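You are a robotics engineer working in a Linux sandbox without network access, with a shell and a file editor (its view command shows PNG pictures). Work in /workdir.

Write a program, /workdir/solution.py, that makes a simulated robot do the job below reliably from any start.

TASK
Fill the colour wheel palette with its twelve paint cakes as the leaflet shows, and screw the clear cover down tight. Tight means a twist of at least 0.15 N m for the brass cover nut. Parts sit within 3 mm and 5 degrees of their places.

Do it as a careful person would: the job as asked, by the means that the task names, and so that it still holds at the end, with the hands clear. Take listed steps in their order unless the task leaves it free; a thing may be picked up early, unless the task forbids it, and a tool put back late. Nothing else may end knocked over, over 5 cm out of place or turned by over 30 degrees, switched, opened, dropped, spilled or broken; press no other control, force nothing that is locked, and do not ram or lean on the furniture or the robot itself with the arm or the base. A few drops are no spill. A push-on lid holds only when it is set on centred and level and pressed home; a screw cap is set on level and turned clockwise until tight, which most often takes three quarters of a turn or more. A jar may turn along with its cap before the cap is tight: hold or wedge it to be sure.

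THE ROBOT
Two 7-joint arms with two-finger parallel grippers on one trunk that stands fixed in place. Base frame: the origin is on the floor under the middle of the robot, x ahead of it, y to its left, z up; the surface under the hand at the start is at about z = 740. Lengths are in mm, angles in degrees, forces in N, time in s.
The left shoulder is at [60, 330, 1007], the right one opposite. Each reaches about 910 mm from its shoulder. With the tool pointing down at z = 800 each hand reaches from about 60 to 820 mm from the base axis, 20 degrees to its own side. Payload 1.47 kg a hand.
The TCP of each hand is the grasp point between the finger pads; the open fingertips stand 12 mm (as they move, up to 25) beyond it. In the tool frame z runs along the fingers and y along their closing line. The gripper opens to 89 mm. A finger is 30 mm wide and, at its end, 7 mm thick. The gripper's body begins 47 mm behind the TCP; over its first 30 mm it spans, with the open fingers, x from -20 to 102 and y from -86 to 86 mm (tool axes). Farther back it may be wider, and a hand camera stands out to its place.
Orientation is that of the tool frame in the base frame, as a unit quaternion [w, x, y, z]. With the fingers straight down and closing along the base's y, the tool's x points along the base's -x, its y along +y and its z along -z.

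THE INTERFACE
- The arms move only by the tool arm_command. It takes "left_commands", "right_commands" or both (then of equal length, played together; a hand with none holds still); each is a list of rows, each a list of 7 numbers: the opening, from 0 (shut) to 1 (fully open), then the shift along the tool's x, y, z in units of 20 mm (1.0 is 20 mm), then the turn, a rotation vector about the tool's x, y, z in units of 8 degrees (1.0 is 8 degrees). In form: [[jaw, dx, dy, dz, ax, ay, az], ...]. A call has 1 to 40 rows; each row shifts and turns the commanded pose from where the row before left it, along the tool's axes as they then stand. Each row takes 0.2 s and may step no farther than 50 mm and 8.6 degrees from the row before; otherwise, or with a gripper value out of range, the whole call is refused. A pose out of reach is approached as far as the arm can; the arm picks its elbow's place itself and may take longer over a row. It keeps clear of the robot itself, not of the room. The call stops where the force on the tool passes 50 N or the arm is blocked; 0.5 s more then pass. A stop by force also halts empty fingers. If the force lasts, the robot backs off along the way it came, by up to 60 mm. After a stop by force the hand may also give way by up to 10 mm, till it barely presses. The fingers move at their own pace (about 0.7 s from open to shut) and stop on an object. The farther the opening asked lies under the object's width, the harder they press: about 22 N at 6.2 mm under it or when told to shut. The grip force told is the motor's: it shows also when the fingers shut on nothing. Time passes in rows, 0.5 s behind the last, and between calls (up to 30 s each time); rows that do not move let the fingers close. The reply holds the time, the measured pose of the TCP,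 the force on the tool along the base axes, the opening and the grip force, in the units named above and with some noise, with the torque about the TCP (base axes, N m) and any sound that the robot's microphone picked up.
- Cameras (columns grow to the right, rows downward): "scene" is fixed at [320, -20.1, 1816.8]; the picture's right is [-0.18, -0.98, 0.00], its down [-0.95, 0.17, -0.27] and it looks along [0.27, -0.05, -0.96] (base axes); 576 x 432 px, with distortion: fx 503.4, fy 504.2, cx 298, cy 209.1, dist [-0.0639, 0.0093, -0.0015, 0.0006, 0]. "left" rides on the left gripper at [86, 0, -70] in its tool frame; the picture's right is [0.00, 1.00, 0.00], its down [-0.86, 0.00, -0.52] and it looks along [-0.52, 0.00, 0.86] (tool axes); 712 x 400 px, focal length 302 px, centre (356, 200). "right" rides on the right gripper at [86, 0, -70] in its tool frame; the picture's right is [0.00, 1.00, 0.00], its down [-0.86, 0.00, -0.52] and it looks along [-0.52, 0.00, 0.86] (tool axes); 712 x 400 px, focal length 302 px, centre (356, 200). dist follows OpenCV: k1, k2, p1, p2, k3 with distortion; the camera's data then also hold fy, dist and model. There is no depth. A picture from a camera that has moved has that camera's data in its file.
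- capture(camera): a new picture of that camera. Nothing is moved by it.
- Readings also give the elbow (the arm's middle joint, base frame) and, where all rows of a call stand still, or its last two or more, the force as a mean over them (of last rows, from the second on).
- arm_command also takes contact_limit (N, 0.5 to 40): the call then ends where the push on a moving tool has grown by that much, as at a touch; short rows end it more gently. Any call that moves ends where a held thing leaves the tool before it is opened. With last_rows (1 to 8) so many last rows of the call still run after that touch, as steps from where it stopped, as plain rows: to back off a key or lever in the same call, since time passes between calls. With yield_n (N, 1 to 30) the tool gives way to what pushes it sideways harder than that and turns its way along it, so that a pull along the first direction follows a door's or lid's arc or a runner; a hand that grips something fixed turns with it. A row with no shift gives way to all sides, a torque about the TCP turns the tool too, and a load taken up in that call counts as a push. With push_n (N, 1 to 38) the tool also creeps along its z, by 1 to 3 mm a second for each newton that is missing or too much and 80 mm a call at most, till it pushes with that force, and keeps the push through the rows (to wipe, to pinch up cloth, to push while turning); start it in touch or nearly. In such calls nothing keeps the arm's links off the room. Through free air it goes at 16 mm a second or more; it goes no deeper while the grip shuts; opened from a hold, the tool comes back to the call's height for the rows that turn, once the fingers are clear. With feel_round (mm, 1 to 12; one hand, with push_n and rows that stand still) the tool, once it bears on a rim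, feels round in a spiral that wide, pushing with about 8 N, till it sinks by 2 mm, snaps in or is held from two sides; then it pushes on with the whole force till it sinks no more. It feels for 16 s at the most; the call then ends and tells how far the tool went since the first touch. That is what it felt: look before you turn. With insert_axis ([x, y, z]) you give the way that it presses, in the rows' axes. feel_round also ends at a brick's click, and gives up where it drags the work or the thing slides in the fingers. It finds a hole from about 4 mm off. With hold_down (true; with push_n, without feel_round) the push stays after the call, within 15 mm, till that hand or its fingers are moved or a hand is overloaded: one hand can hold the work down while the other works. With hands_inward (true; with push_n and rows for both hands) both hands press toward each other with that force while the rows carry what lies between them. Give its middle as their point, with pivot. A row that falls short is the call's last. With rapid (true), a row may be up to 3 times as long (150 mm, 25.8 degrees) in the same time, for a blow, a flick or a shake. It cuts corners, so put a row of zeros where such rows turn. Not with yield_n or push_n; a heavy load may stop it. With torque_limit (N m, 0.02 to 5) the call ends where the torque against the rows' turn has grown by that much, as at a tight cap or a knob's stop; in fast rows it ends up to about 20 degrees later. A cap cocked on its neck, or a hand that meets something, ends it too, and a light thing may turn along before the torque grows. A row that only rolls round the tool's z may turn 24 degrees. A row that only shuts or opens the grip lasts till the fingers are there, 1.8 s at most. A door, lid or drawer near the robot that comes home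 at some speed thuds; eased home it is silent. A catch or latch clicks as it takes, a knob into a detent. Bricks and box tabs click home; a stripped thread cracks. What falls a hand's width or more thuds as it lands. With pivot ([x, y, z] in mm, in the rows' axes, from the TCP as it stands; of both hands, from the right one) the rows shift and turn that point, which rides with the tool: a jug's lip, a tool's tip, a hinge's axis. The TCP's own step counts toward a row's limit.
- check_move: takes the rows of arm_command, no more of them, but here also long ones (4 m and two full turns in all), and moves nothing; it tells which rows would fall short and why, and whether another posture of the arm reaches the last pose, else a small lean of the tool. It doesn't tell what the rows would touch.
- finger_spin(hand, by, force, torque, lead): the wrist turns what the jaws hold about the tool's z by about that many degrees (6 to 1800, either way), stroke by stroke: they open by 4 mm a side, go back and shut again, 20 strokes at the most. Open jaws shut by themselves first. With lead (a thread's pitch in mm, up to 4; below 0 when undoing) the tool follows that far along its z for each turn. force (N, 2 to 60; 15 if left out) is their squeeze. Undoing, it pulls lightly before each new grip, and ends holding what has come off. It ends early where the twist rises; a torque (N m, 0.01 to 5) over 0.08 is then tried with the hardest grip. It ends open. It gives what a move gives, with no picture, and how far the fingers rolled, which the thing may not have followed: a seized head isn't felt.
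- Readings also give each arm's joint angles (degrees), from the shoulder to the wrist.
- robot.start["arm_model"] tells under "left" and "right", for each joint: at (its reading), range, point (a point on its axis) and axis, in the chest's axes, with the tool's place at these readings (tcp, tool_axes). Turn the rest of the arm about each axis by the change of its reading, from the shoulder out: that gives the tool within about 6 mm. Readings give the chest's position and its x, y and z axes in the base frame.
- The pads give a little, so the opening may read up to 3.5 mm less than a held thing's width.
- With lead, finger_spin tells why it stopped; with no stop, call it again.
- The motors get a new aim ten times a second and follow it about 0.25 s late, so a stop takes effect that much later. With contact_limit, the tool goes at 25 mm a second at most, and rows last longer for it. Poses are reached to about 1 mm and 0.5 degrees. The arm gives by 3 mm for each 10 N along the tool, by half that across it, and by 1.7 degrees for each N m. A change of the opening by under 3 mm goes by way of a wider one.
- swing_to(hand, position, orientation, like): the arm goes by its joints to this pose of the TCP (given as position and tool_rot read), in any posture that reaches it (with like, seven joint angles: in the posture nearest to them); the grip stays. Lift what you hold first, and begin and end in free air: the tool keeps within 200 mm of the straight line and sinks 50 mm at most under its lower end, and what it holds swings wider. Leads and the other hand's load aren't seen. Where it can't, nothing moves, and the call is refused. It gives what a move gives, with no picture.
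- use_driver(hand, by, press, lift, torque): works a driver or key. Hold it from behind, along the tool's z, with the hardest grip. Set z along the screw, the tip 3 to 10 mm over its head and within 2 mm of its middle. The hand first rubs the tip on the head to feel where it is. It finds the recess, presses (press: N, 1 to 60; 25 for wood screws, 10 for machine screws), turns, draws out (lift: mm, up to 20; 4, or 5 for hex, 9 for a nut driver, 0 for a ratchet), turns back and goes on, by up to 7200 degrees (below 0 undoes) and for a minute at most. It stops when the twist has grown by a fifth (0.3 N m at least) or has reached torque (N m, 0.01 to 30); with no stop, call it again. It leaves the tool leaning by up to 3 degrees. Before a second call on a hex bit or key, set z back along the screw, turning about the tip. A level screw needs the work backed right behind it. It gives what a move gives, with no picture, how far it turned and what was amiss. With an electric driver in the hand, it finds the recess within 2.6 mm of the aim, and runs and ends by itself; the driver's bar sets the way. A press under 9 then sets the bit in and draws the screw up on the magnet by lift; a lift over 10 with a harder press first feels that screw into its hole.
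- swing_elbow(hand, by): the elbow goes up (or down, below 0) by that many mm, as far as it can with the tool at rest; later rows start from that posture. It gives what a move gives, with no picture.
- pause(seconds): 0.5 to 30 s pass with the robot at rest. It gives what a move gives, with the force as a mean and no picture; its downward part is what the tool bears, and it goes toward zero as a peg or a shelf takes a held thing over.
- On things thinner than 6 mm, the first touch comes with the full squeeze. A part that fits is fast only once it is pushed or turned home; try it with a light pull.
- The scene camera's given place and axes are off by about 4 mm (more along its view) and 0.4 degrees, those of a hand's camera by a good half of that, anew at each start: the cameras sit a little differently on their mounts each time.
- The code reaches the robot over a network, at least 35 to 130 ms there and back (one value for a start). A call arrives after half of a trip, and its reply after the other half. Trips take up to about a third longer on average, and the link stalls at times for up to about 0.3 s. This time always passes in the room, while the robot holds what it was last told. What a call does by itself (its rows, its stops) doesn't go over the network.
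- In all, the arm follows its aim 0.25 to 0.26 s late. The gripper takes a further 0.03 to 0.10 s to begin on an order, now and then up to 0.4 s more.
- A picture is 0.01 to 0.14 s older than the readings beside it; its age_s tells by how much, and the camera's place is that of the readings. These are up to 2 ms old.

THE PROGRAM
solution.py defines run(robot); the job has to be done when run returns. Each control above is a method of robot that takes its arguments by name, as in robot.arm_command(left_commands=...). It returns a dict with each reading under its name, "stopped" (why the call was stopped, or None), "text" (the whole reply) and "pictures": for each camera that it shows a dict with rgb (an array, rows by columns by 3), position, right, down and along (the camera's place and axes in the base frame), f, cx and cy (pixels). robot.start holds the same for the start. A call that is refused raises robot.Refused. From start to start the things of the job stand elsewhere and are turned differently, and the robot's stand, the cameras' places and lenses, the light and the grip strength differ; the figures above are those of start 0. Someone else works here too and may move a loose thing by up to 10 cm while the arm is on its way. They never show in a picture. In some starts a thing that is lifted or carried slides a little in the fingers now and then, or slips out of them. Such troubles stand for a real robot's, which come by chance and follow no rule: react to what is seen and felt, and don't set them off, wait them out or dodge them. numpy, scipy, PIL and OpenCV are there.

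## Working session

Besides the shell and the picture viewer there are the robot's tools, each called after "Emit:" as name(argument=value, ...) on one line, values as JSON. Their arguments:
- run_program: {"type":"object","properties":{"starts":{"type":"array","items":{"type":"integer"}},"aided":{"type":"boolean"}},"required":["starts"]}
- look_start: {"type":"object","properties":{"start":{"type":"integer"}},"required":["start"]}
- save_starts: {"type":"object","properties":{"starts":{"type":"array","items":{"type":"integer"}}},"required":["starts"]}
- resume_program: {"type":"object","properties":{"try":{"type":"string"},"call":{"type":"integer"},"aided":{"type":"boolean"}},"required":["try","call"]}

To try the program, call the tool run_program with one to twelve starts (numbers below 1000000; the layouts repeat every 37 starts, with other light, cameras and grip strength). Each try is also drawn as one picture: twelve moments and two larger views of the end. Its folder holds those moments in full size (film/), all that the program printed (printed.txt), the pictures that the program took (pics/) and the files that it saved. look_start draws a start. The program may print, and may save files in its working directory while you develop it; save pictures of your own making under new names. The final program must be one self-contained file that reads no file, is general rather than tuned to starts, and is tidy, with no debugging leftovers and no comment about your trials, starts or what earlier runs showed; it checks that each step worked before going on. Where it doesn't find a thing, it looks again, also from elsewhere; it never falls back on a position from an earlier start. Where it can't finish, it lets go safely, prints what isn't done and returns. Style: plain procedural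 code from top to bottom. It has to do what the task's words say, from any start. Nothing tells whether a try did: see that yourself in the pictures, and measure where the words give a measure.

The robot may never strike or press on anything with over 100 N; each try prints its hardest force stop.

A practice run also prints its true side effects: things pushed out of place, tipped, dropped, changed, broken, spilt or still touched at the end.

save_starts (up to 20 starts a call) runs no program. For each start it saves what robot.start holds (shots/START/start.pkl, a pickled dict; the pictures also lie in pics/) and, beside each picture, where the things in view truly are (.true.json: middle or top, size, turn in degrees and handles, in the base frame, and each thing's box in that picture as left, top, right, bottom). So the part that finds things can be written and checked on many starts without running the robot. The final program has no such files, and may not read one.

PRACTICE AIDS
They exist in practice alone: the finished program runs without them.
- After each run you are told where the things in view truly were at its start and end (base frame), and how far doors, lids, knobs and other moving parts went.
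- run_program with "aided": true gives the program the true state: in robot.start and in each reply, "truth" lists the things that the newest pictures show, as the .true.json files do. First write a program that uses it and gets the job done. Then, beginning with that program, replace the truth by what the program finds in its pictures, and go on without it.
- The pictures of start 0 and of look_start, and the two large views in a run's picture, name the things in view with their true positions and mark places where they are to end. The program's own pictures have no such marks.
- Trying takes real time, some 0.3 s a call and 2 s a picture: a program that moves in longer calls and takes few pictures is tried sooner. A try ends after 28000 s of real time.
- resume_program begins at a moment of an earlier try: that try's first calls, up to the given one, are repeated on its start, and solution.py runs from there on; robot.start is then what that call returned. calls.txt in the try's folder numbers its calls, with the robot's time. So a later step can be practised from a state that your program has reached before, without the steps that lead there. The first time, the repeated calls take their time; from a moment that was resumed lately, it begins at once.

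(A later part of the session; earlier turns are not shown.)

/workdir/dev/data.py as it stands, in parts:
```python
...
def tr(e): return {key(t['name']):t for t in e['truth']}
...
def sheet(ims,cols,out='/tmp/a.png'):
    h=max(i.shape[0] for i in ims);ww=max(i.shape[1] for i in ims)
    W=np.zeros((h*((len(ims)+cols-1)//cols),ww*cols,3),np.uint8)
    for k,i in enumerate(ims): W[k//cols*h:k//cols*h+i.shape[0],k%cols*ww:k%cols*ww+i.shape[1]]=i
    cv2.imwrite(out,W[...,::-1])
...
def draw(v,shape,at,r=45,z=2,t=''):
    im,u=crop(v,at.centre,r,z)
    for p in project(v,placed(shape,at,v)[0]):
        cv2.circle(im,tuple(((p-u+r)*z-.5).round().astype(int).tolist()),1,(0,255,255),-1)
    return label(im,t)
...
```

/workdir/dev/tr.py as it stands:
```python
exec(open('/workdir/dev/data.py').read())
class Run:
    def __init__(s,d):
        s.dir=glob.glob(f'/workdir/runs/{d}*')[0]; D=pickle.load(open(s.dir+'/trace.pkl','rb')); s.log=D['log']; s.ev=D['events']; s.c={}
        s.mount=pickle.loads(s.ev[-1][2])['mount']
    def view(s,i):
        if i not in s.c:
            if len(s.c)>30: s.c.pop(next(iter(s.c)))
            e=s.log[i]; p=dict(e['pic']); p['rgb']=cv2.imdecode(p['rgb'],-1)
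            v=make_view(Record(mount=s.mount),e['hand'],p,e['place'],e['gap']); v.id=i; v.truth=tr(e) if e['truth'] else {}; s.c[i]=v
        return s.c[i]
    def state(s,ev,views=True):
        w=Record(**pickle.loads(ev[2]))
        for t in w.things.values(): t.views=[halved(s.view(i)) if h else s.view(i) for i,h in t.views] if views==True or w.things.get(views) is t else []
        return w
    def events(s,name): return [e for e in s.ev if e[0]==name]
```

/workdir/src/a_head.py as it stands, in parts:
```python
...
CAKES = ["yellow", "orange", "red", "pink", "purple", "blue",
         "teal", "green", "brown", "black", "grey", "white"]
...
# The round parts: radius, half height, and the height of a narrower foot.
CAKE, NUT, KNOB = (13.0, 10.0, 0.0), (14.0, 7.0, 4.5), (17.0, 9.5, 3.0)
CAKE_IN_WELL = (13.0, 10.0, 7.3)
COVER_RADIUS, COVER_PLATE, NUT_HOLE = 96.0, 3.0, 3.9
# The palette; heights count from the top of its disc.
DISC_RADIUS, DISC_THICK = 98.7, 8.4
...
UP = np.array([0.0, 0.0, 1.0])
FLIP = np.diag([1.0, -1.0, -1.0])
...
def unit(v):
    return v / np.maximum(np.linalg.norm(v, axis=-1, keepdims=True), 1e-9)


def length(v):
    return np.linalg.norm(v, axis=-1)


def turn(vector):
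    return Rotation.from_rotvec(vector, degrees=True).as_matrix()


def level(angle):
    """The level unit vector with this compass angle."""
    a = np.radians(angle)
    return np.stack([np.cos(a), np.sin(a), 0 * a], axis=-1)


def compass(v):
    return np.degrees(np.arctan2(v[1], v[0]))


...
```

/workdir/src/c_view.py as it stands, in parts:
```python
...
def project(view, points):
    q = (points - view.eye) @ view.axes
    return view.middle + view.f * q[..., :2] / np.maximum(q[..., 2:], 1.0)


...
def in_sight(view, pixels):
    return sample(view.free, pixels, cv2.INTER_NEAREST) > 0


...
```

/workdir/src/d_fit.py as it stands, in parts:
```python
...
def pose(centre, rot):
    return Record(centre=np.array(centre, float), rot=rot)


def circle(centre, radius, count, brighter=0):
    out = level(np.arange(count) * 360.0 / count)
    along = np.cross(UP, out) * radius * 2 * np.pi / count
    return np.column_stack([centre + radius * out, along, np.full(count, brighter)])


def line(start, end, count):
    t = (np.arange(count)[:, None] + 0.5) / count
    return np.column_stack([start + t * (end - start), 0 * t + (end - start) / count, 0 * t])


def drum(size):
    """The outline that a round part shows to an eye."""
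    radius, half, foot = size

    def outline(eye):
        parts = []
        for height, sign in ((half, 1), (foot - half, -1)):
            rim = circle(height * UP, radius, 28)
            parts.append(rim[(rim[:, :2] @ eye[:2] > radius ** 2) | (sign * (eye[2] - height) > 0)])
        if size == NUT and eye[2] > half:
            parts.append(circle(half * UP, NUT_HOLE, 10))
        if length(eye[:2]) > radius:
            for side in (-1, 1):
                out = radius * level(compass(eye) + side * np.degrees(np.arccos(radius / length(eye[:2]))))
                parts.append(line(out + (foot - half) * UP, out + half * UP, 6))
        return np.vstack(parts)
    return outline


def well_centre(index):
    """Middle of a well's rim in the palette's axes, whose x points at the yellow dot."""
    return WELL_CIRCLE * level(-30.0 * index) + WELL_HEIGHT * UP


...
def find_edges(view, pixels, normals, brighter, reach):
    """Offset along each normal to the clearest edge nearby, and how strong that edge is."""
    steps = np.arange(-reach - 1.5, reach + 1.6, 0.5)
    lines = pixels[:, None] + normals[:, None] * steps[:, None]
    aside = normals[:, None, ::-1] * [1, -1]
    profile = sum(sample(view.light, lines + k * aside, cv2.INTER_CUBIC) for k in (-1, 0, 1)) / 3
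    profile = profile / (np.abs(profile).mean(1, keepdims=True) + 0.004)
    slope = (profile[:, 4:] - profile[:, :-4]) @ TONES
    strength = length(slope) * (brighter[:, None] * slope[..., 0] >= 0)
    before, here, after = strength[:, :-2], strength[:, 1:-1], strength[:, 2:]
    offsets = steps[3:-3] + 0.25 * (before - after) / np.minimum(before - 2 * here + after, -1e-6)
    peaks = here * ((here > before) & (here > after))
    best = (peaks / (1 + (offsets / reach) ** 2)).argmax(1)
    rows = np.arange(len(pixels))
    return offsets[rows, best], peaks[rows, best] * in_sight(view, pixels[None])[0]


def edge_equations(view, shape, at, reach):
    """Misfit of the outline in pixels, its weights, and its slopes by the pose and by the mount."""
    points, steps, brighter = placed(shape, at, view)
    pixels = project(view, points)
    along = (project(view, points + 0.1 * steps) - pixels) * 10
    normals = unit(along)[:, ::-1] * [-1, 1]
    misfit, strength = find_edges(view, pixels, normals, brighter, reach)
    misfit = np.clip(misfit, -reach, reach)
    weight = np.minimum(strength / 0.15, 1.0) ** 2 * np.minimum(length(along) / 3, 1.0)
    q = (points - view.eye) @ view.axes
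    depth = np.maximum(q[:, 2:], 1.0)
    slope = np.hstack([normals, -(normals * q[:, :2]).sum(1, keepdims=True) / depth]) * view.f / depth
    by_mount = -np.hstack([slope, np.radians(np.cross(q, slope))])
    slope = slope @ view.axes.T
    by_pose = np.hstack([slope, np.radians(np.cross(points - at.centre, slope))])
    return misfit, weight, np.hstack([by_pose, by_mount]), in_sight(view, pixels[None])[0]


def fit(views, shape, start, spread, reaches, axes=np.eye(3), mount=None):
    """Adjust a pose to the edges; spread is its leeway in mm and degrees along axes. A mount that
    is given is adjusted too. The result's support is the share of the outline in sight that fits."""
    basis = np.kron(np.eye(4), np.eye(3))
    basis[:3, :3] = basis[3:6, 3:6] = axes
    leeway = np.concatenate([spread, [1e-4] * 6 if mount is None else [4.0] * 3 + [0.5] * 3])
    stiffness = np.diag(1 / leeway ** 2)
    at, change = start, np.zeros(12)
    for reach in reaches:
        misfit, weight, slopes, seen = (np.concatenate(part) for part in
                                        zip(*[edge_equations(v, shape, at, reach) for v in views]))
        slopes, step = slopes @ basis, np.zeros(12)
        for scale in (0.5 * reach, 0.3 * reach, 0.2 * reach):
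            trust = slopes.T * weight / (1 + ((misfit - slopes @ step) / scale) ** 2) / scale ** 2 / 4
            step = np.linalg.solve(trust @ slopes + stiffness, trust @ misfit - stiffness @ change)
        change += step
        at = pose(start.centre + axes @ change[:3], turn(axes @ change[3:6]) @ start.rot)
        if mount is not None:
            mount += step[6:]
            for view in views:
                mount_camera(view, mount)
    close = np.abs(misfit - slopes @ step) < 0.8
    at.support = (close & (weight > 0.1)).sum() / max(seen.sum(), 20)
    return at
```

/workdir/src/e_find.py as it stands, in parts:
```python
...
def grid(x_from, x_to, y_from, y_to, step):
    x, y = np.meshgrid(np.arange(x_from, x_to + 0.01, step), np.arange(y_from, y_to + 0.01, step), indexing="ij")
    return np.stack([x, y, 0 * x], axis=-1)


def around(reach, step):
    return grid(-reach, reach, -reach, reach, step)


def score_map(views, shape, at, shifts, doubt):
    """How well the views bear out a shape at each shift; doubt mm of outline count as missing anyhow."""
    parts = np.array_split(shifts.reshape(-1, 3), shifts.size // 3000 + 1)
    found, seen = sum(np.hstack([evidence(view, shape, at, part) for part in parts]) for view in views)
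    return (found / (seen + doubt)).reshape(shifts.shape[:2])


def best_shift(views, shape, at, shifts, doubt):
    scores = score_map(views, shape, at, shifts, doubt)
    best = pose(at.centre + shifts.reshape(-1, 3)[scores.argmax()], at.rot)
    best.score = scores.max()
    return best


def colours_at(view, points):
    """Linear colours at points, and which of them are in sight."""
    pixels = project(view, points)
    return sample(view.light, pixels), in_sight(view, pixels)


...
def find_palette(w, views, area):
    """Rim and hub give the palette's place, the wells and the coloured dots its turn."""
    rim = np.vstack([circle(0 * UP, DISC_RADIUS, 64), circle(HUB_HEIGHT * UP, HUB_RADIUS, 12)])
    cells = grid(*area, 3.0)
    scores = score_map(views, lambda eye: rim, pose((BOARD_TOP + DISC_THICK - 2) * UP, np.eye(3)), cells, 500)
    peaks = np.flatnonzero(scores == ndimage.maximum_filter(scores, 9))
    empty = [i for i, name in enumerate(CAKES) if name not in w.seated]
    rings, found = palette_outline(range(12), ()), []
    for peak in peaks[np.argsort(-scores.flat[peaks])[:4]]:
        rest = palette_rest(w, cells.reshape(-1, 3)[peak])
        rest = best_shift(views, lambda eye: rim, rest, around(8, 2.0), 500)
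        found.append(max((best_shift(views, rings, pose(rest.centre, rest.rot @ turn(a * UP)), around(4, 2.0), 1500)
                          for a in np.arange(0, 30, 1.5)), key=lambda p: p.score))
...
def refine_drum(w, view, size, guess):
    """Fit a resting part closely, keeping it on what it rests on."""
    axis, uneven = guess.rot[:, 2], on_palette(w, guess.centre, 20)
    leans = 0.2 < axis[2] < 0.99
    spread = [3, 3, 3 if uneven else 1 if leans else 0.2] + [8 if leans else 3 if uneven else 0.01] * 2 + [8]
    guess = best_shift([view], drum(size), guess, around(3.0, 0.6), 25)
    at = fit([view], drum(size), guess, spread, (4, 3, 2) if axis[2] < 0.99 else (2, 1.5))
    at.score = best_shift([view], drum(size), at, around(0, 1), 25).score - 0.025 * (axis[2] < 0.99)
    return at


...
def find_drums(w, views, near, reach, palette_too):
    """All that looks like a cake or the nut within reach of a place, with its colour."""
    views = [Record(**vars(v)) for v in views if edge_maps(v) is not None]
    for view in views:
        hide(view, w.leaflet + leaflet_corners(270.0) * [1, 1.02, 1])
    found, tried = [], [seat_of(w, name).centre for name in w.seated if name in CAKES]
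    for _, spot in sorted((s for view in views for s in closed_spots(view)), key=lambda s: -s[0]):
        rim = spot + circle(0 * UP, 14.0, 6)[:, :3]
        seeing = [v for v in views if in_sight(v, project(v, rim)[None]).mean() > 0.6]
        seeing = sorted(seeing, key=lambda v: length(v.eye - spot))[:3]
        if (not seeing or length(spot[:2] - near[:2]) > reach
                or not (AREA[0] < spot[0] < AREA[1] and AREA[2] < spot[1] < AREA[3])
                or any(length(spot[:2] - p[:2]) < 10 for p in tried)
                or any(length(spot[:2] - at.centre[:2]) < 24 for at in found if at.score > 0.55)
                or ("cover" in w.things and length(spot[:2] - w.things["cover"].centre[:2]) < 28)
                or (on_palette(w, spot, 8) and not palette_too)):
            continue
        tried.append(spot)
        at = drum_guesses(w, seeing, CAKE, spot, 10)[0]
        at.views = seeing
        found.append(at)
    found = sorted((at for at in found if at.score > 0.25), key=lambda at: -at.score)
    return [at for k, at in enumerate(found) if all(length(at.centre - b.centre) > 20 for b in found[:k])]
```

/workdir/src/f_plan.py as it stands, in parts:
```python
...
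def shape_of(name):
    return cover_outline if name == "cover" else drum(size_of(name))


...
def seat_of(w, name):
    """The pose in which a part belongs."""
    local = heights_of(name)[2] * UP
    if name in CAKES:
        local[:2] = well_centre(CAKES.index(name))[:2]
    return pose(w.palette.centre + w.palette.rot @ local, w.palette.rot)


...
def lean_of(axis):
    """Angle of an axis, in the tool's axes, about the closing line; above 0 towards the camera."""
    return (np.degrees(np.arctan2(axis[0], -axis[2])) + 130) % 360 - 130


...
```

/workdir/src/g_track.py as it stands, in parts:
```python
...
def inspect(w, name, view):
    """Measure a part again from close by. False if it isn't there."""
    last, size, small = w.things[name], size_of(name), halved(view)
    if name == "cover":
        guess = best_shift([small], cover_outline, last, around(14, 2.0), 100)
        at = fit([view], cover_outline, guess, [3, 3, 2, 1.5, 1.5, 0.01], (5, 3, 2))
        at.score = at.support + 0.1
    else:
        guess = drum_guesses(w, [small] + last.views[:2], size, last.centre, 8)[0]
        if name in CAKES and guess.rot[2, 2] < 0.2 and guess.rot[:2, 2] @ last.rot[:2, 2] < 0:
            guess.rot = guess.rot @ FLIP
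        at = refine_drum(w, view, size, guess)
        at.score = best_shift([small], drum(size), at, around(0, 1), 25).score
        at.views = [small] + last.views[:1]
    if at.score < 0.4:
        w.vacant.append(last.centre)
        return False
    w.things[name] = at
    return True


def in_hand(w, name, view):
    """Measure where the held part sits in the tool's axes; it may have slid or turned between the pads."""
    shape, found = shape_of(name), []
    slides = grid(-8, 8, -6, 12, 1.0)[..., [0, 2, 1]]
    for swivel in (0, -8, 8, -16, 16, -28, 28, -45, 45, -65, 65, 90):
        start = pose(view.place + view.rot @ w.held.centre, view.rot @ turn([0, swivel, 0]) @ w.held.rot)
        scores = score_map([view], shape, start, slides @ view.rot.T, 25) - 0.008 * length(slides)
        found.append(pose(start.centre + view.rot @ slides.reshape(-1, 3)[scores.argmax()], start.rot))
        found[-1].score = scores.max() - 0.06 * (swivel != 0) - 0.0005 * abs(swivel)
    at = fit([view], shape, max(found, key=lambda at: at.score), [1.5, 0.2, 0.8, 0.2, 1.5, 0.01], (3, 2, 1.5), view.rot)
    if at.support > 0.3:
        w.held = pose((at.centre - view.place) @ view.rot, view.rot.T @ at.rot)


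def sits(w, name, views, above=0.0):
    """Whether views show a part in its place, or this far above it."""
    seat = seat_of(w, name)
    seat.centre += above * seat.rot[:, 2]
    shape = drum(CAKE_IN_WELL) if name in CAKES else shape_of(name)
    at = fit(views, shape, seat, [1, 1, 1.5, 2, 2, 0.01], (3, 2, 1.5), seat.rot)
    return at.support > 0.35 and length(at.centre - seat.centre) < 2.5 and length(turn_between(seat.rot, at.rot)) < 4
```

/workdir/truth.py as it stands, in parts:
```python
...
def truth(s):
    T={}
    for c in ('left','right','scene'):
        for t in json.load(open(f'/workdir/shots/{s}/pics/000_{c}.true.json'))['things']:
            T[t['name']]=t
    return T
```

View /tmp/a.png

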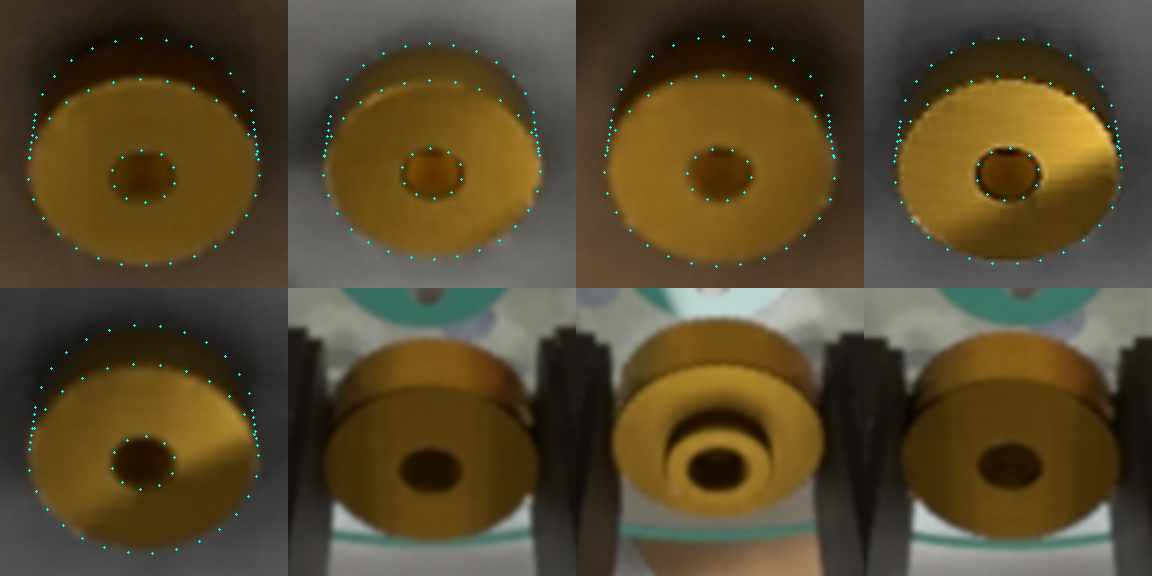

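```bash
cd /workdir && python - <<'E'
p='src/d_fit.py'; s=open(p).read()
a=s.index('def drum(size):'); b=s.index('def well_centre(')
s=s[:a]+'''def rim(eye, radius, height, facing, rounding, count):
    """What an eye sees of a rounded circular edge that faces up (1) or down (-1)."""
    rows = circle(height * UP, radius, count)
    out, ray = rows[:, :3] * [1, 1, 0] / radius, eye - rows[:, :3]
    towards = (out * ray).sum(1)
    normal = unit(np.abs(np.column_stack([ray[:, 2], towards])))
    rows[:, :3] -= rounding * ((1 - normal[:, :1]) * out + (1 - normal[:, 1:]) * facing * UP)
    return rows[(towards > 0) | (facing * ray[:, 2] > 0)]


def drum(size):
    """The outline that a round part shows to an eye."""
    radius, half, foot = size
    upper, lower = ROUNDING[size]

    def outline(eye):
        parts = [rim(eye, radius, half, 1, upper, 28), rim(eye, radius, foot - half, -1, lower, 28)]
        if size == NUT and abs(eye[2]) > half:
            parts.append(circle(np.sign(eye[2]) * half * UP, NUT_HOLE, 10))
            if eye[2] < 0:
                parts += [rim(eye, NUT_BOSS, -half, -1, 0.0, 16), rim(eye, NUT_BOSS, foot - half, 1, 0.0, 16)]
        if length(eye[:2]) > radius:
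            for side in (-1, 1):
                out = radius * level(compass(eye) + side * np.degrees(np.arccos(radius / length(eye[:2]))))
                parts.append(line(out + (foot + lower - half) * UP, out + (half - upper) * UP, 6))
        return np.vstack(parts)
    return outline


'''+s[b:]
open(p,'w').write(s)
p='src/a_head.py'; s=open(p).read()
s=s.replace('''CAKE_IN_WELL = (13.0, 10.0, 7.3)
''','''CAKE_IN_WELL = (13.0, 10.0, 7.3)
ROUNDING = {CAKE: (0.6, 2.1), CAKE_IN_WELL: (0.6, 0.0), NUT: (1.0, 0.6), KNOB: (0.6, 0.0)}
''').replace("COVER_RADIUS, COVER_PLATE, NUT_HOLE = 96.0, 3.0, 3.9","COVER_RADIUS, COVER_PLATE, NUT_HOLE, NUT_BOSS = 96.0, 3.0, 4.0, 6.6")
open(p,'w').write(s)
p='src/e_find.py'; s=open(p).read()
s=s.replace("    rim = np.vstack([circle(0 * UP, DISC_RADIUS, 64)","    disc = np.vstack([circle(0 * UP, DISC_RADIUS, 64)").replace("lambda eye: rim,","lambda eye: disc,")
s=s.replace("        rim = spot + circle(0 * UP, 14.0, 6)[:, :3]\n        seeing = [v for v in views if in_sight(v, project(v, rim)[None])","        ring = spot + circle(0 * UP, 14.0, 6)[:, :3]\n        seeing = [v for v in views if in_sight(v, project(v, ring)[None])")
open(p,'w').write(s)
p='src/g_track.py'; s=open(p).read()
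a=s.index('def in_hand('); b=s.index('def sits(')
s=s[:a]+'''def in_hand(w, name, view):
    """Measure where the held part sits in the tool's axes; it may have slid or turned between the pads."""
    shape, slides = shape_of(name), grid(-8, 8, -6, 12, 1.0)[..., [0, 2, 1]]
    last = pose(view.place + view.rot @ w.held.centre, view.rot @ w.held.rot)
    at = fit([view], shape, last, [0.5, 0.2, 0.4, 0.2, 1.0, 0.01], (3, 2, 1.5), view.rot)
    if at.support < 0.55 or length(at.centre - last.centre) > 1.2:
        starts = []
        for swivel in (0, -8, 8, -16, 16, -28, 28, -45, 45, -65, 65, 90):
            start = pose(last.centre, turn(swivel * view.rot[:, 1]) @ last.rot)
            scores = score_map([view], shape, start, slides @ view.rot.T, 25) - 0.008 * length(slides)
            start.centre += view.rot @ slides.reshape(-1, 3)[scores.argmax()]
            starts.append((scores.max() - 0.04 * (swivel != 0) - 0.0005 * abs(swivel), start))
        other = fit([view], shape, max(starts, key=lambda s: s[0])[1], [2, 0.2, 3, 0.2, 3, 0.01], (3, 2, 1.5, 1.5), view.rot)
        at = other if other.support > at.support else at
    if at.support > 0.3:
        w.held = pose((at.centre - view.place) @ view.rot, view.rot.T @ at.rot)


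'''+s[b:]
open(p,'w').write(s)
E
cat > /tmp/x.py <<'E'
exec(open('/workdir/dev/tr.py').read())
np.set_printoptions(precision=1)
R=Run('013'); ims=[]
_fit=fit
def fit(*a,**k):
    r=_fit(*a,**k); F.append(r); return r
for e in R.events('in_hand'):
    n,i=e[1]
    w=R.state(e,False); v=R.view(i); h0=w.held; F=[]
    in_hand(w,n,v); t=(np.array(v.truth[n]['centre'])-v.place)@v.rot; o=w.held; s=[round(f.support,2) for f in F]
    out=[]
    for d in ([0,0,-3],[2.5,0,0],[-2,0,-4]):
        w.held=pose(h0.centre+d,h0.rot); F=[]; in_hand(w,n,v); out.append('%s %.0f'%((w.held.centre-o.centre)[[0,2]],lean_of(w.held.rot[:,2])))
    print(n,i,'exp',h0.centre[[0,2]],'fit',o.centre[[0,2]],'%.1f'%lean_of(o.rot[:,2]),'true',t[[0,2]],*s,'|',*out)
v=R.view(89); at=pose(v.truth['nut']['centre'],FLIP); at=_fit([v],drum(NUT),at,[2,2,.5,1,1,1],(4,3,2)); print(at.support); sheet([draw(v,drum(NUT),at,48,5)],1)
E
python /tmp/x.py
```

```text
yellow 14 exp [-0.3 24.2] fit [-0.4 24.2] -0.5 true [-0.5 24.4] 1.0 | [-0.3  0.3] -0 [ 2.5 -0.1] -0 [-0.3  0.3] -0
orange 17 exp [-0.6 25.6] fit [-0.6 25.7] 0.1 true [-0.3 25.4] 0.96 | [-0.1  0.2] -0 [ 2.4 -0.1] 1 [-0.4  0.5] 0
red 20 exp [ 0.6 25. ] fit [ 0.5 25. ] -0.5 true [ 0.  25.4] 1.0 | [-0.1  0.1] -1 [-0.1  0.1] -1 [-0.1  0.1] -1
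red 23 exp [ 0.1 25.1] fit [-0.  25.1] 0.1 true [ 0.7 25.4] 0.96 | [-0.1  0.1] 0 [ 2.5 -0.1] 0 [-0.1  0.1] 0
pink 26 exp [ 0.2 24.5] fit [ 0.  24.6] -0.4 true [-0.5 24.4] 0.96 | [-0.3  0.3] -0 [-0.4  0.4] -0 [-0.3  0.3] -0
pink 29 exp [ 0.6 24.2] fit [ 0.5 24.2] -0.4 true [ 1.1 23.7] 0.96 | [-0.1  0.1] -0 [ 2.5 -0.1] 0 [-0.1  0.1] -0
purple 32 exp [ 0.4 24.2] fit [ 0.4 24.3] -0.1 true [ 0.3 24.2] 1.0 | [-0.2  0.2] -0 [-0.2  0.2] -0 [-0.2  0.2] -0
purple 35 exp [-0.8 24.2] fit [-1.  24.1] 0.0 true [-0.8 23.8] 1.0 | [-0.2  0.2] 0 [ 2.4 -0.1] 0 [-0.2  0.2] 0
blue 38 exp [-0.1 24.8] fit [-0.3 24.9] -0.1 true [-1.4 24.6] 1.0 | [-0.3  0.3] -0 [ 2.5 -0.3] 0 [-0.4  0.4] -0
blue 41 exp [ 0.9 26.2] fit [ 0.8 26.2] -0.4 true [ 0.6 26.1] 0.92 | [-0.2  0.2] -0 [-0.2  0.3] -0 [-0.2  0.2] -0
teal 44 exp [-3.8 19.2] fit [-3.7 19.2] 82.6 true [-4.4 19.5] 0.96 | [-0.1  0.1] 83 [-0.  0.] 83 [-0.1  0.1] 83
teal 47 exp [-0.1 25.4] fit [-0.2 25.2] -0.7 true [-0.1 25.3] 0.87 | [ 0.1 -0.1] -1 [ 0.1 -0.1] -1 [ 0. -0.] -1
green 50 exp [ 0.5 20.1] fit [ 0.3 20.1] 15.7 true [ 1.1 20.1] 0.91 | [-0.3  0.3] 16 [ 2.8 -0. ] 16 [-0.3  0.3] 16
green 53 exp [-0.6 24.7] fit [-0.6 24.6] -0.0 true [-0.7 24.5] 0.83 | [-0.  0.] 0 [2.4 0. ] -0 [-0.  0.] 0
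brown 56 exp [-0.2 18.4] fit [-0.3 18.3] 7.4 true [-1.1 17.6] 0.91 | [ 0.1 -0.1] 7 [-0. -0.] 7 [ 0.1 -0.1] 7
brown 59 exp [ 0.  25.7] fit [-0.1 25.6] 0.4 true [ 0.2 25.1] 0.92 | [-0.2  0.2] 0 [-0.4  0.4] 0 [-0.2  0.2] 0
black 62 exp [-0.2 20.2] fit [-0.3 20.3] 7.6 true [ 0.4 19.8] 0.83 | [-0.2  0.2] 8 [-0.2  0.2] 8 [-0.2  0.2] 8
grey 65 exp [ 0.7 21.8] fit [ 0.5 21.6] 26.9 true [-0.4 20.8] 0.96 | [ 0.1 -0.1] 27 [ 0.  -0.1] 27 [ 0.1 -0.1] 27
grey 68 exp [-1.6 25.6] fit [-1.9 25.7] -0.0 true [-1.8 25.5] 0.72 | [-1.2  1.5] -0 [ 2.6 -0.2] 0 [-1.2  1.5] -0
white 71 exp [ 0. 25.] fit [-0.2 25. ] -0.7 true [ 0.1 24.6] 0.83 | [-0.3  0.3] -1 [ 2.5 -0.1] 0 [-0.3  0.3] -1
cover 74 exp [-0.3 22.7] fit [-0.4 22.8] 0.3 true [-0.9 22.9] 0.85 | [0. 0.] 0 [0. 0.] 0 [0. 0.] 0
nut 77 exp [-0.9 21.8] fit [-0.9 21.6] 0.2 true [-1.2 21.8] 1.0 | [-0.2  0.2] 1 [-0.1  0.1] 0 [-0.2  0.2] 1
nut 89 exp [-1.2 27.4] fit [-1.7 27.2] -1.0 true [ 0.3 21.2] 0.51 0.59 | [-0.  0.] -1 [-2.1  2. ] 0 [-0.  0.] -1
nut 100 exp [ 1.1 23. ] fit [ 0.9 22.5] 0.3 true [ 1.7 20.6] 0.79 | [ 1.2 -1.5] 0 [ 1.1 -1.4] 0 [ 1.2 -1.5] 0
0.8448275862068966
```

View /tmp/a.png

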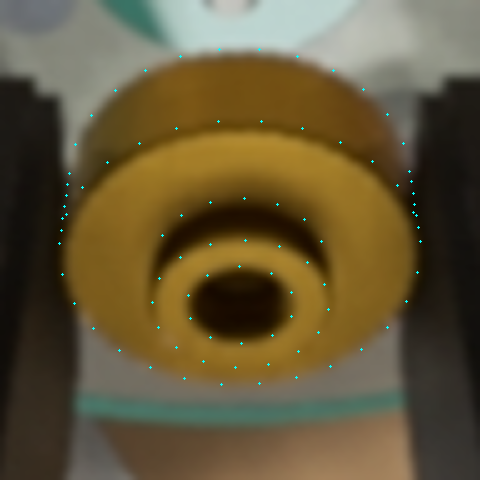

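```bash
cd /workdir && python - <<'E'
p='src/a_head.py'; s=open(p).read()
s=s.replace("(14.0, 7.0, 4.5)","(14.0, 7.0, 4.0)").replace("NUT: (1.0, 0.6)","NUT: (1.0, 1.0)")
open(p,'w').write(s)
p='src/e_find.py'; s=open(p).read()
s=s.replace('''def colours_at(''','''def score_of(views, shape, at):
    return score_map(views, shape, at, around(0, 1), 25).item()


def colours_at(''').replace("best_shift([view], drum(size), at, around(0, 1), 25).score - 0.025 * (axis[2] < 0.99)","score_of([view], drum(size), at)")
open(p,'w').write(s)
p='src/g_track.py'; s=open(p).read()
s=s.replace("best_shift([small], drum(size), at, around(0, 1), 25).score","score_of([small], drum(size), at)")
a=s.index('def in_hand('); b=s.index('def sits(')
s=s[:a]+'''def in_hand(w, name, view):
    """Measure where the held part sits in the tool's axes; it may have slid or turned between the pads."""
    shape, slides = shape_of(name), grid(-8, 8, -6, 12, 1.0)[..., [0, 2, 1]]
    last, starts = pose(view.place + view.rot @ w.held.centre, view.rot @ w.held.rot), []
    for swivel in (0, -8, 8, -16, 16, -28, 28, -45, 45, -65, 65, 90):
        start = pose(last.centre, turn(swivel * view.rot[:, 1]) @ last.rot)
        scores = score_map([view], shape, start, slides @ view.rot.T, 25) - 0.008 * length(slides)
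        start.centre += view.rot @ slides.reshape(-1, 3)[scores.argmax()]
        starts.append((scores.max() - 0.02 * (swivel != 0) - 0.0005 * abs(swivel), start))
    stayed = fit([view], shape, last, [0.5, 0.2, 0.4, 0.2, 1.0, 0.01], (3, 2, 1.5), view.rot)
    slid = fit([view], shape, max(starts, key=lambda s: s[0])[1], [2, 0.2, 3, 0.2, 3, 0.01], (3, 2, 1.5, 1.5), view.rot)
    stayed.score, slid.score = score_of([view], shape, stayed), score_of([view], shape, slid) - 0.04
    at = max(stayed, slid, key=lambda at: at.score)
    if at.score > 0.2:
        w.held = pose((at.centre - view.place) @ view.rot, view.rot.T @ at.rot)


'''+s[b:]
open(p,'w').write(s)
E
cat > /tmp/x.py <<'E'
exec(open('/workdir/dev/tr.py').read())
np.set_printoptions(precision=1)
R=Run('013'); ims=[]
_fit=fit
def fit(*a,**k):
    r=_fit(*a,**k); F.append(r); return r
for e in R.events('in_hand'):
    n,i=e[1]
    w=R.state(e,False); v=R.view(i); h0=w.held; F=[]
    in_hand(w,n,v); t=(np.array(v.truth[n]['centre'])-v.place)@v.rot; o=w.held; s=[round(f.score,2) for f in F]
    out=[]
    for d,a in (([0,0,-3],0),([2.5,0,0],0),([-2,0,-4],0),([0,0,-1.5],0),([0,0,0],7),([1,0,-2],-20)):
        w.held=pose(h0.centre+d,turn([0,a,0])@h0.rot); F=[]; in_hand(w,n,v); out.append('%4.1f %4.1f %3.0f |'%(*(w.held.centre-o.centre)[[0,2]],lean_of(w.held.rot[:,2])-lean_of(o.rot[:,2])))
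    print('%-6s %3d'%(n,i),*s,'|',*out)
for e in R.events('sits'):
    n,ids=e[1][:2]
    if not ids or n not in CAKES: continue
    w=R.state(e,False); v=R.view(ids[0]); seat=seat_of(w,n); sh=drum(CAKE_IN_WELL); F=[]
    a=best_shift([v],sh,seat,around(.8,.4),25)
    alt=max((best_shift([v],sh,pose(seat.centre+h*UP,turn(t*level(d))),around(4,1),25) for t,h in((13,2.5),(25,4.5)) for d in range(0,360,30)),key=lambda a:a.score)
    up=best_shift([v],sh,pose(seat.centre+7.3*UP,seat.rot),around(5,1),25)
    print(n,'%.2f %.2f %.2f'%(a.score,alt.score,up.score))
E
python /tmp/x.py
```

```text
yellow  14 0.45 0.42 | -0.3  0.3   0 | -0.6  0.6   0 | -0.3  0.3   0 | -0.2  0.2   0 |  0.0 -0.3  -6 |  2.1 -1.6  20 |
orange  17 0.55 0.51 | -0.1  0.2  -0 | -0.3  0.3  -0 | -0.4  0.5  -0 | -0.3  0.3  -0 |  0.0 -0.3  -6 |  2.4 -1.7  20 |
red     20 0.55 0.52 | -0.1  0.1  -0 | -0.1  0.1  -0 | -0.1  0.1  -0 | -0.2  0.2  -0 | -0.2  0.2   0 |  7.5 -5.9  37 |
red     23 0.53 0.51 | -0.1  0.1   0 | -0.2  0.3   0 | -0.1  0.1   0 | -0.1  0.1   0 | -0.2  0.2   0 |  2.0 -1.6  20 |
pink    26 0.58 0.56 | -0.3  0.3   0 | -0.4  0.4   0 | -0.3  0.3   0 | -0.4  0.4   0 | -0.3  0.3   0 |  7.2 -5.5  37 |
pink    29 0.5 0.47 | -0.1  0.1  -0 | -0.2  0.2  -0 | -0.1  0.1  -0 | -0.2  0.2  -0 | -0.2  0.2   0 |  2.4 -1.8  20 |
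purple  32 0.58 0.56 | -0.2  0.2  -0 | -0.2  0.2  -0 | -0.2  0.2  -0 | -0.3  0.3   0 | -0.2  0.2   0 |  7.2 -5.5  37 |
purple  35 0.48 0.45 | -0.2  0.2   0 | -0.2  0.2  -0 | -0.2  0.2   0 | -0.3  0.3   0 |  0.1 -0.2  -6 |  2.1 -1.6  20 |
blue    38 0.57 0.54 | -0.3  0.3   0 | -0.3  0.4   0 | -0.4  0.4   0 | -0.2  0.2   0 | -0.4  0.4   0 |  9.9 -9.0  36 |
blue    41 0.53 0.49 | -0.2  0.2  -0 | -0.2  0.3  -0 | -0.2  0.2  -0 | -0.3  0.3   0 | -0.2  0.2   0 |  1.9 -1.6  20 |
teal    44 0.59 0.55 | -0.1  0.1   0 | -0.0  0.0   0 | -0.1  0.1   0 | -0.1  0.1   0 | -0.0  0.0   0 | -0.1  0.1   0 |
teal    47 0.47 0.45 |  0.1 -0.1  -0 |  0.1 -0.1  -0 |  0.0 -0.0  -0 |  0.1 -0.1  -0 |  0.0 -0.0  -6 |  6.8 -5.5  37 |
green   50 0.46 0.44 | -0.3  0.3  -0 | -0.3  0.3  -0 | -0.3  0.3  -0 | -0.5  0.5  -0 | -1.0  0.9  -4 |  5.1 -3.5  20 |
green   53 0.56 0.52 | -0.0  0.0   0 | -0.1  0.1   0 | -0.0  0.0   0 | -0.1  0.1   0 | -0.1 -0.0  -6 |  1.8 -1.5  20 |
brown   56 0.55 0.52 |  0.1 -0.1  -0 | -0.0 -0.0  -0 |  0.1 -0.1  -0 |  0.6 -0.8   0 |  0.1 -0.2  -4 |  7.3 -5.2  31 |
brown   59 0.5 0.48 | -0.2  0.2   0 | -0.4  0.4   0 | -0.2  0.2   0 | -0.4  0.5   0 | -0.3  0.3   0 |  2.3 -1.8  19 |
black   62 0.52 0.49 | -0.2  0.2  -0 | -0.2  0.2  -0 | -0.2  0.2  -0 | -0.1  0.2  -0 | -0.2  0.2   0 |  8.9 -8.1  28 |
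grey    65 0.63 0.58 |  0.1 -0.1   0 |  0.0 -0.1   0 |  0.1 -0.1   0 |  0.6 -0.8   0 | -0.0 -0.1   1 |  3.4 -6.3  25 |
grey    68 0.45 0.45 | -1.2  1.5  -0 | -0.6  0.7  -0 | -1.2  1.5  -0 | -0.9  1.2  -0 | -0.9  1.0  -4 |  1.6 -0.8  19 |
white   71 0.48 0.45 | -0.3  0.3  -0 | -0.2  0.2  -0 | -0.3  0.3  -0 | -0.2  0.2  -0 | -0.3  0.3  -0 | -0.4  0.5   3 |
cover   74 0.71 0.67 |  0.0  0.0   0 |  0.0  0.0   0 |  0.0  0.0   0 |  0.0  0.0   0 | -2.3  2.6   1 | -1.6  1.7   3 |
nut     77 0.62 0.57 | -0.5  0.5   0 | -0.4  0.4   0 | -0.5  0.5   0 | -0.3  0.3   0 | -0.7  0.6   1 | -2.1  1.9   2 |
nut     89 0.6 0.56 |  0.8 -0.8  -1 | -2.3  2.0   1 | -1.2  1.0   0 |  0.7 -0.9  -1 | -1.9  1.7   1 | -0.8  1.1   3 |
nut    100 0.64 0.58 |  0.9 -1.1   0 |  0.6 -0.8   0 |  0.7 -0.9   0 |  0.7 -0.9   0 |  0.7 -0.9   0 | -0.2 -0.1   1 |
yellow 0.52 0.51 0.45
orange 0.58 0.58 0.43
red 0.59 0.61 0.46
pink 0.60 0.57 0.47
purple 0.61 0.59 0.48
blue 0.61 0.57 0.48
teal 0.58 0.59 0.46
green 0.62 0.58 0.49
brown 0.61 0.58 0.48
black 0.60 0.59 0.51
grey 0.45 0.49 0.45
white 0.48 0.50 0.39
```

```bash
cd /workdir && python - <<'E'
p='src/d_fit.py'; s=open(p).read()
s=s.replace('''    return misfit, weight, np.hstack([by_pose, by_mount]), in_sight(view, pixels[None])[0]
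''','''    return misfit, weight * seen, np.hstack([by_pose, by_mount]), seen
''').replace('''    weight = np.minimum(strength / 0.15, 1.0) ** 2 * np.minimum(length(along) / 3, 1.0)
''','''    weight = np.minimum(strength / 0.15, 1.0) ** 2
    seen = in_sight(view, pixels[None])[0] * np.minimum(length(along) / 3, 1.0)
''').replace("return offsets[rows, best], peaks[rows, best] * in_sight(view, pixels[None])[0]","return offsets[rows, best], peaks[rows, best]")
s=s.replace('''    close = np.abs(misfit - slopes @ step) < 0.8
    at.support = (close & (weight > 0.1)).sum() / max(seen.sum(), 20)
''','''    at.support = weight @ np.exp(-((misfit - slopes @ step) / 0.9) ** 2) / (seen.sum() + 3)
''')
open(p,'w').write(s)
p='src/g_track.py'; s=open(p).read()
a=s.index('def in_hand('); b=s.index('def sits(')
s=s[:a]+'''def in_hand(w, name, view):
    """Measure where the held part sits in the tool's axes; it may have slid or turned between the pads."""
    shape, slides = shape_of(name), grid(-8, 8, -6, 12, 1.0)[..., [0, 2, 1]]
    last = pose(view.place + view.rot @ w.held.centre, view.rot @ w.held.rot)
    best = fit([view], shape, last, [0.5, 0.2, 0.4, 0.2, 1.0, 0.01], (3, 2, 1.5), view.rot)
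    best.support += 0.06
    for swivel in (0, -5, 5, -10, 10, -16, 16, -22, 22, -30, 30, -38, 38, -47, 47, -56, 56, -66, 66, -78, 78, 90):
        start = pose(last.centre, turn(swivel * view.rot[:, 1]) @ last.rot)
        scores = score_map([view], shape, start, slides @ view.rot.T, 25) - 0.008 * length(slides)
        start.centre += view.rot @ slides.reshape(-1, 3)[scores.argmax()]
        at = fit([view], shape, start, [2, 0.2, 3, 0.2, 3, 0.01], (3, 2, 1.5), view.rot)
        at.support -= 0.001 * abs(swivel) + 0.006 * length(at.centre - last.centre)
        best = max(best, at, key=lambda p: p.support)
    if best.support > 0.25:
        w.held = pose((best.centre - view.place) @ view.rot, view.rot.T @ best.rot)


'''+s[b:]
open(p,'w').write(s)
E
cat > /tmp/x.py <<'E'
exec(open('/workdir/dev/tr.py').read())
np.set_printoptions(precision=1)
R=Run('013'); ims=[]
_fit=fit
def fit(*a,**k):
    r=_fit(*a,**k); F.append(r); return r
t0=time.time()
for e in R.events('in_hand'):
    n,i=e[1]
    w=R.state(e,False); v=R.view(i); h0=w.held; F=[]
    in_hand(w,n,v); t=(np.array(v.truth[n]['centre'])-v.place)@v.rot; o=w.held; s='%.2f %.2f %.2f'%(F[0].support,max(f.support for f in F[1:]),max(f.support for f in F[4:]))
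    out=[]
    for d,a in (([0,0,-3],0),([2.5,0,0],0),([0,0,0],7),([1,0,-2],-20),([1,0,-2],33)):
        w.held=pose(h0.centre+d,turn([0,a,0])@h0.rot); F=[]; in_hand(w,n,v); out.append('%4.1f %4.1f %3.0f |'%(*(w.held.centre-o.centre)[[0,2]],lean_of(w.held.rot[:,2])-lean_of(o.rot[:,2])))
    print('%-6s %3d'%(n,i),s,'|',*out)
print((time.time()-t0)/24/6)
for e in R.events('sits'):
    n,ids=e[1][:2]
    if not ids or n not in CAKES: continue
    w=R.state(e,False); v=R.view(ids[0]); seat=seat_of(w,n); sh=drum(CAKE_IN_WELL); F=[]
    g=lambda p:fit([v],sh,p,[.7,.7,.5,1.5,1.5,.01],(3,2,1.5)).support
    alt=max(g(best_shift([v],sh,pose(seat.centre+h*UP,turn(t*level(d))),around(4,1),25)) for t,h in((13,2.5),(25,4.5)) for d in range(0,360,30))
    print(n,'%.2f %.2f %.2f'%(g(seat),alt,g(best_shift([v],sh,pose(seat.centre+7.3*UP,seat.rot),around(5,1),25))),end=' | ')
E
python /tmp/x.py
```

```text
yellow  14 0.88 0.81 0.57 | -0.3  0.3   0 | -0.6  0.7   0 | -0.2  0.2  -0 | -0.2  0.2  -0 | -0.3  0.3  -0 |
orange  17 0.88 0.83 0.70 | -0.1  0.2  -0 | -0.2  0.3  -0 | -0.2  0.0  -3 | -0.2  0.0  -3 | -0.0 -0.1  -3 |
red     20 0.93 0.87 0.62 | -0.1  0.1  -0 | -0.1  0.1  -0 | -0.2  0.2   0 |  0.1 -0.2  -3 |  0.1 -0.2  -3 |
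red     23 0.87 0.81 0.71 | -0.1  0.1   0 | -0.2  0.3   0 | -0.1  0.1  -0 | -0.2  0.2   0 |  0.2 -0.3  -3 |
pink    26 0.87 0.81 0.63 | -0.3  0.3   0 | -0.4  0.4   0 | -0.2  0.2  -0 | -0.2  0.2  -0 | -3.0  4.1  -2 |
pink    29 0.86 0.80 0.66 | -0.1  0.1  -0 | -0.2  0.2  -0 | -0.1  0.1  -0 | -0.1  0.1  -0 | -0.1  0.1  -0 |
purple  32 0.88 0.82 0.59 | -0.2  0.2   0 | -0.2  0.2   0 | -0.1  0.1  -0 | -0.1  0.1  -0 | -0.1  0.1  -1 |
purple  35 0.86 0.79 0.62 | -0.2  0.2   0 | -0.2  0.2  -0 | -0.1  0.1  -0 | -0.1  0.1  -0 | -0.1  0.1  -0 |
blue    38 0.90 0.84 0.60 | -0.3  0.3   0 | -0.3  0.4   0 | -0.3  0.3  -0 | -0.3  0.3  -0 |  0.0 -0.2  -3 |
blue    41 0.85 0.78 0.58 | -0.2  0.2  -0 | -0.2  0.3  -0 | -0.1  0.2  -0 | -0.1  0.2  -0 | -0.1  0.1  -0 |
teal    44 0.88 0.82 0.66 | -0.1  0.1   0 | -0.0  0.0   0 | -0.0  0.0   0 | -0.0  0.0   0 | -0.0  0.0   0 |
teal    47 0.82 0.79 0.69 |  0.1 -0.1  -0 |  0.1 -0.1  -0 |  0.0 -0.0  -1 |  0.0 -0.0  -1 |  0.1 -0.2  -1 |
green   50 0.84 0.79 0.58 | -0.3  0.3  -0 | -0.3  0.3  -0 | -0.3  0.3  -0 | -0.3  0.2   0 | -1.1  0.9  -4 |
green   53 0.80 0.74 0.68 | -0.0  0.0   0 | -0.1  0.1   0 | -0.1  0.1   0 |  0.0 -0.1   0 |  0.2 -0.4  -3 |
brown   56 0.84 0.79 0.68 |  0.1 -0.1  -0 | -0.0  0.0  -0 |  0.1 -0.1  -0 |  0.1 -0.1  -0 |  0.1 -0.1  -0 |
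brown   59 0.84 0.78 0.54 | -0.2  0.2   0 | -0.4  0.4   0 | -0.3  0.3  -0 | -0.3  0.3  -0 | -0.1  0.2  -0 |
black   62 0.78 0.72 0.57 | -0.2  0.2  -0 | -0.2  0.2  -0 | -0.1  0.1  -0 | -0.1  0.1  -0 | -0.1  0.2  -0 |
grey    65 0.87 0.84 0.67 |  0.1 -0.1   0 |  0.0 -0.1   0 | -0.0 -0.1   1 |  0.1 -0.2   1 |  0.1 -0.2   1 |
grey    68 0.71 0.70 0.57 | -1.2  1.5  -0 | -0.6  0.8  -0 | -1.2  1.4  -0 | -1.2  1.5  -0 | -0.8  1.0  -3 |
white   71 0.76 0.75 0.65 | -0.3  0.3  -0 | -0.2  0.2  -0 | -0.1  0.1  -0 | -0.1  0.1  -0 | -0.1  0.1  -0 |
cover   74 0.85 0.79 0.25 |  0.0  0.0   0 |  0.0  0.0   0 | -0.6  0.8  -2 | -0.6  0.8  -2 | -0.9  1.2  -2 |
nut     77 0.92 0.86 0.60 | -0.5  0.5   0 | -0.4  0.4   0 | -0.3  0.3   0 | -0.3  0.3   0 | -0.3  0.3   0 |
nut     89 0.55 0.67 0.51 | -0.0  0.0  -0 | -0.1  0.1   0 |  0.1 -0.1  -0 | -1.3  1.3   1 | -0.3  0.3   0 |
nut    100 0.77 0.82 0.48 |  0.2 -0.2  -0 | -0.1  0.1   0 |  0.2 -0.2  -0 |  0.2 -0.2  -0 |  0.4 -0.4  -0 |
0.32738785611258614
yellow 0.71 0.57 0.44 | orange 0.56 0.66 0.54 | red 0.56 0.63 0.41 | pink 0.74 0.60 0.49 | purple 0.81 0.70 0.35 | blue 0.69 0.65 0.46 | teal 0.65 0.60 0.42 | green 0.61 0.59 0.52 | brown 0.72 0.66 0.55 | black 0.76 0.57 0.40 | grey 0.50 0.50 0.48 | white 0.58 0.59 0.53 | 
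```

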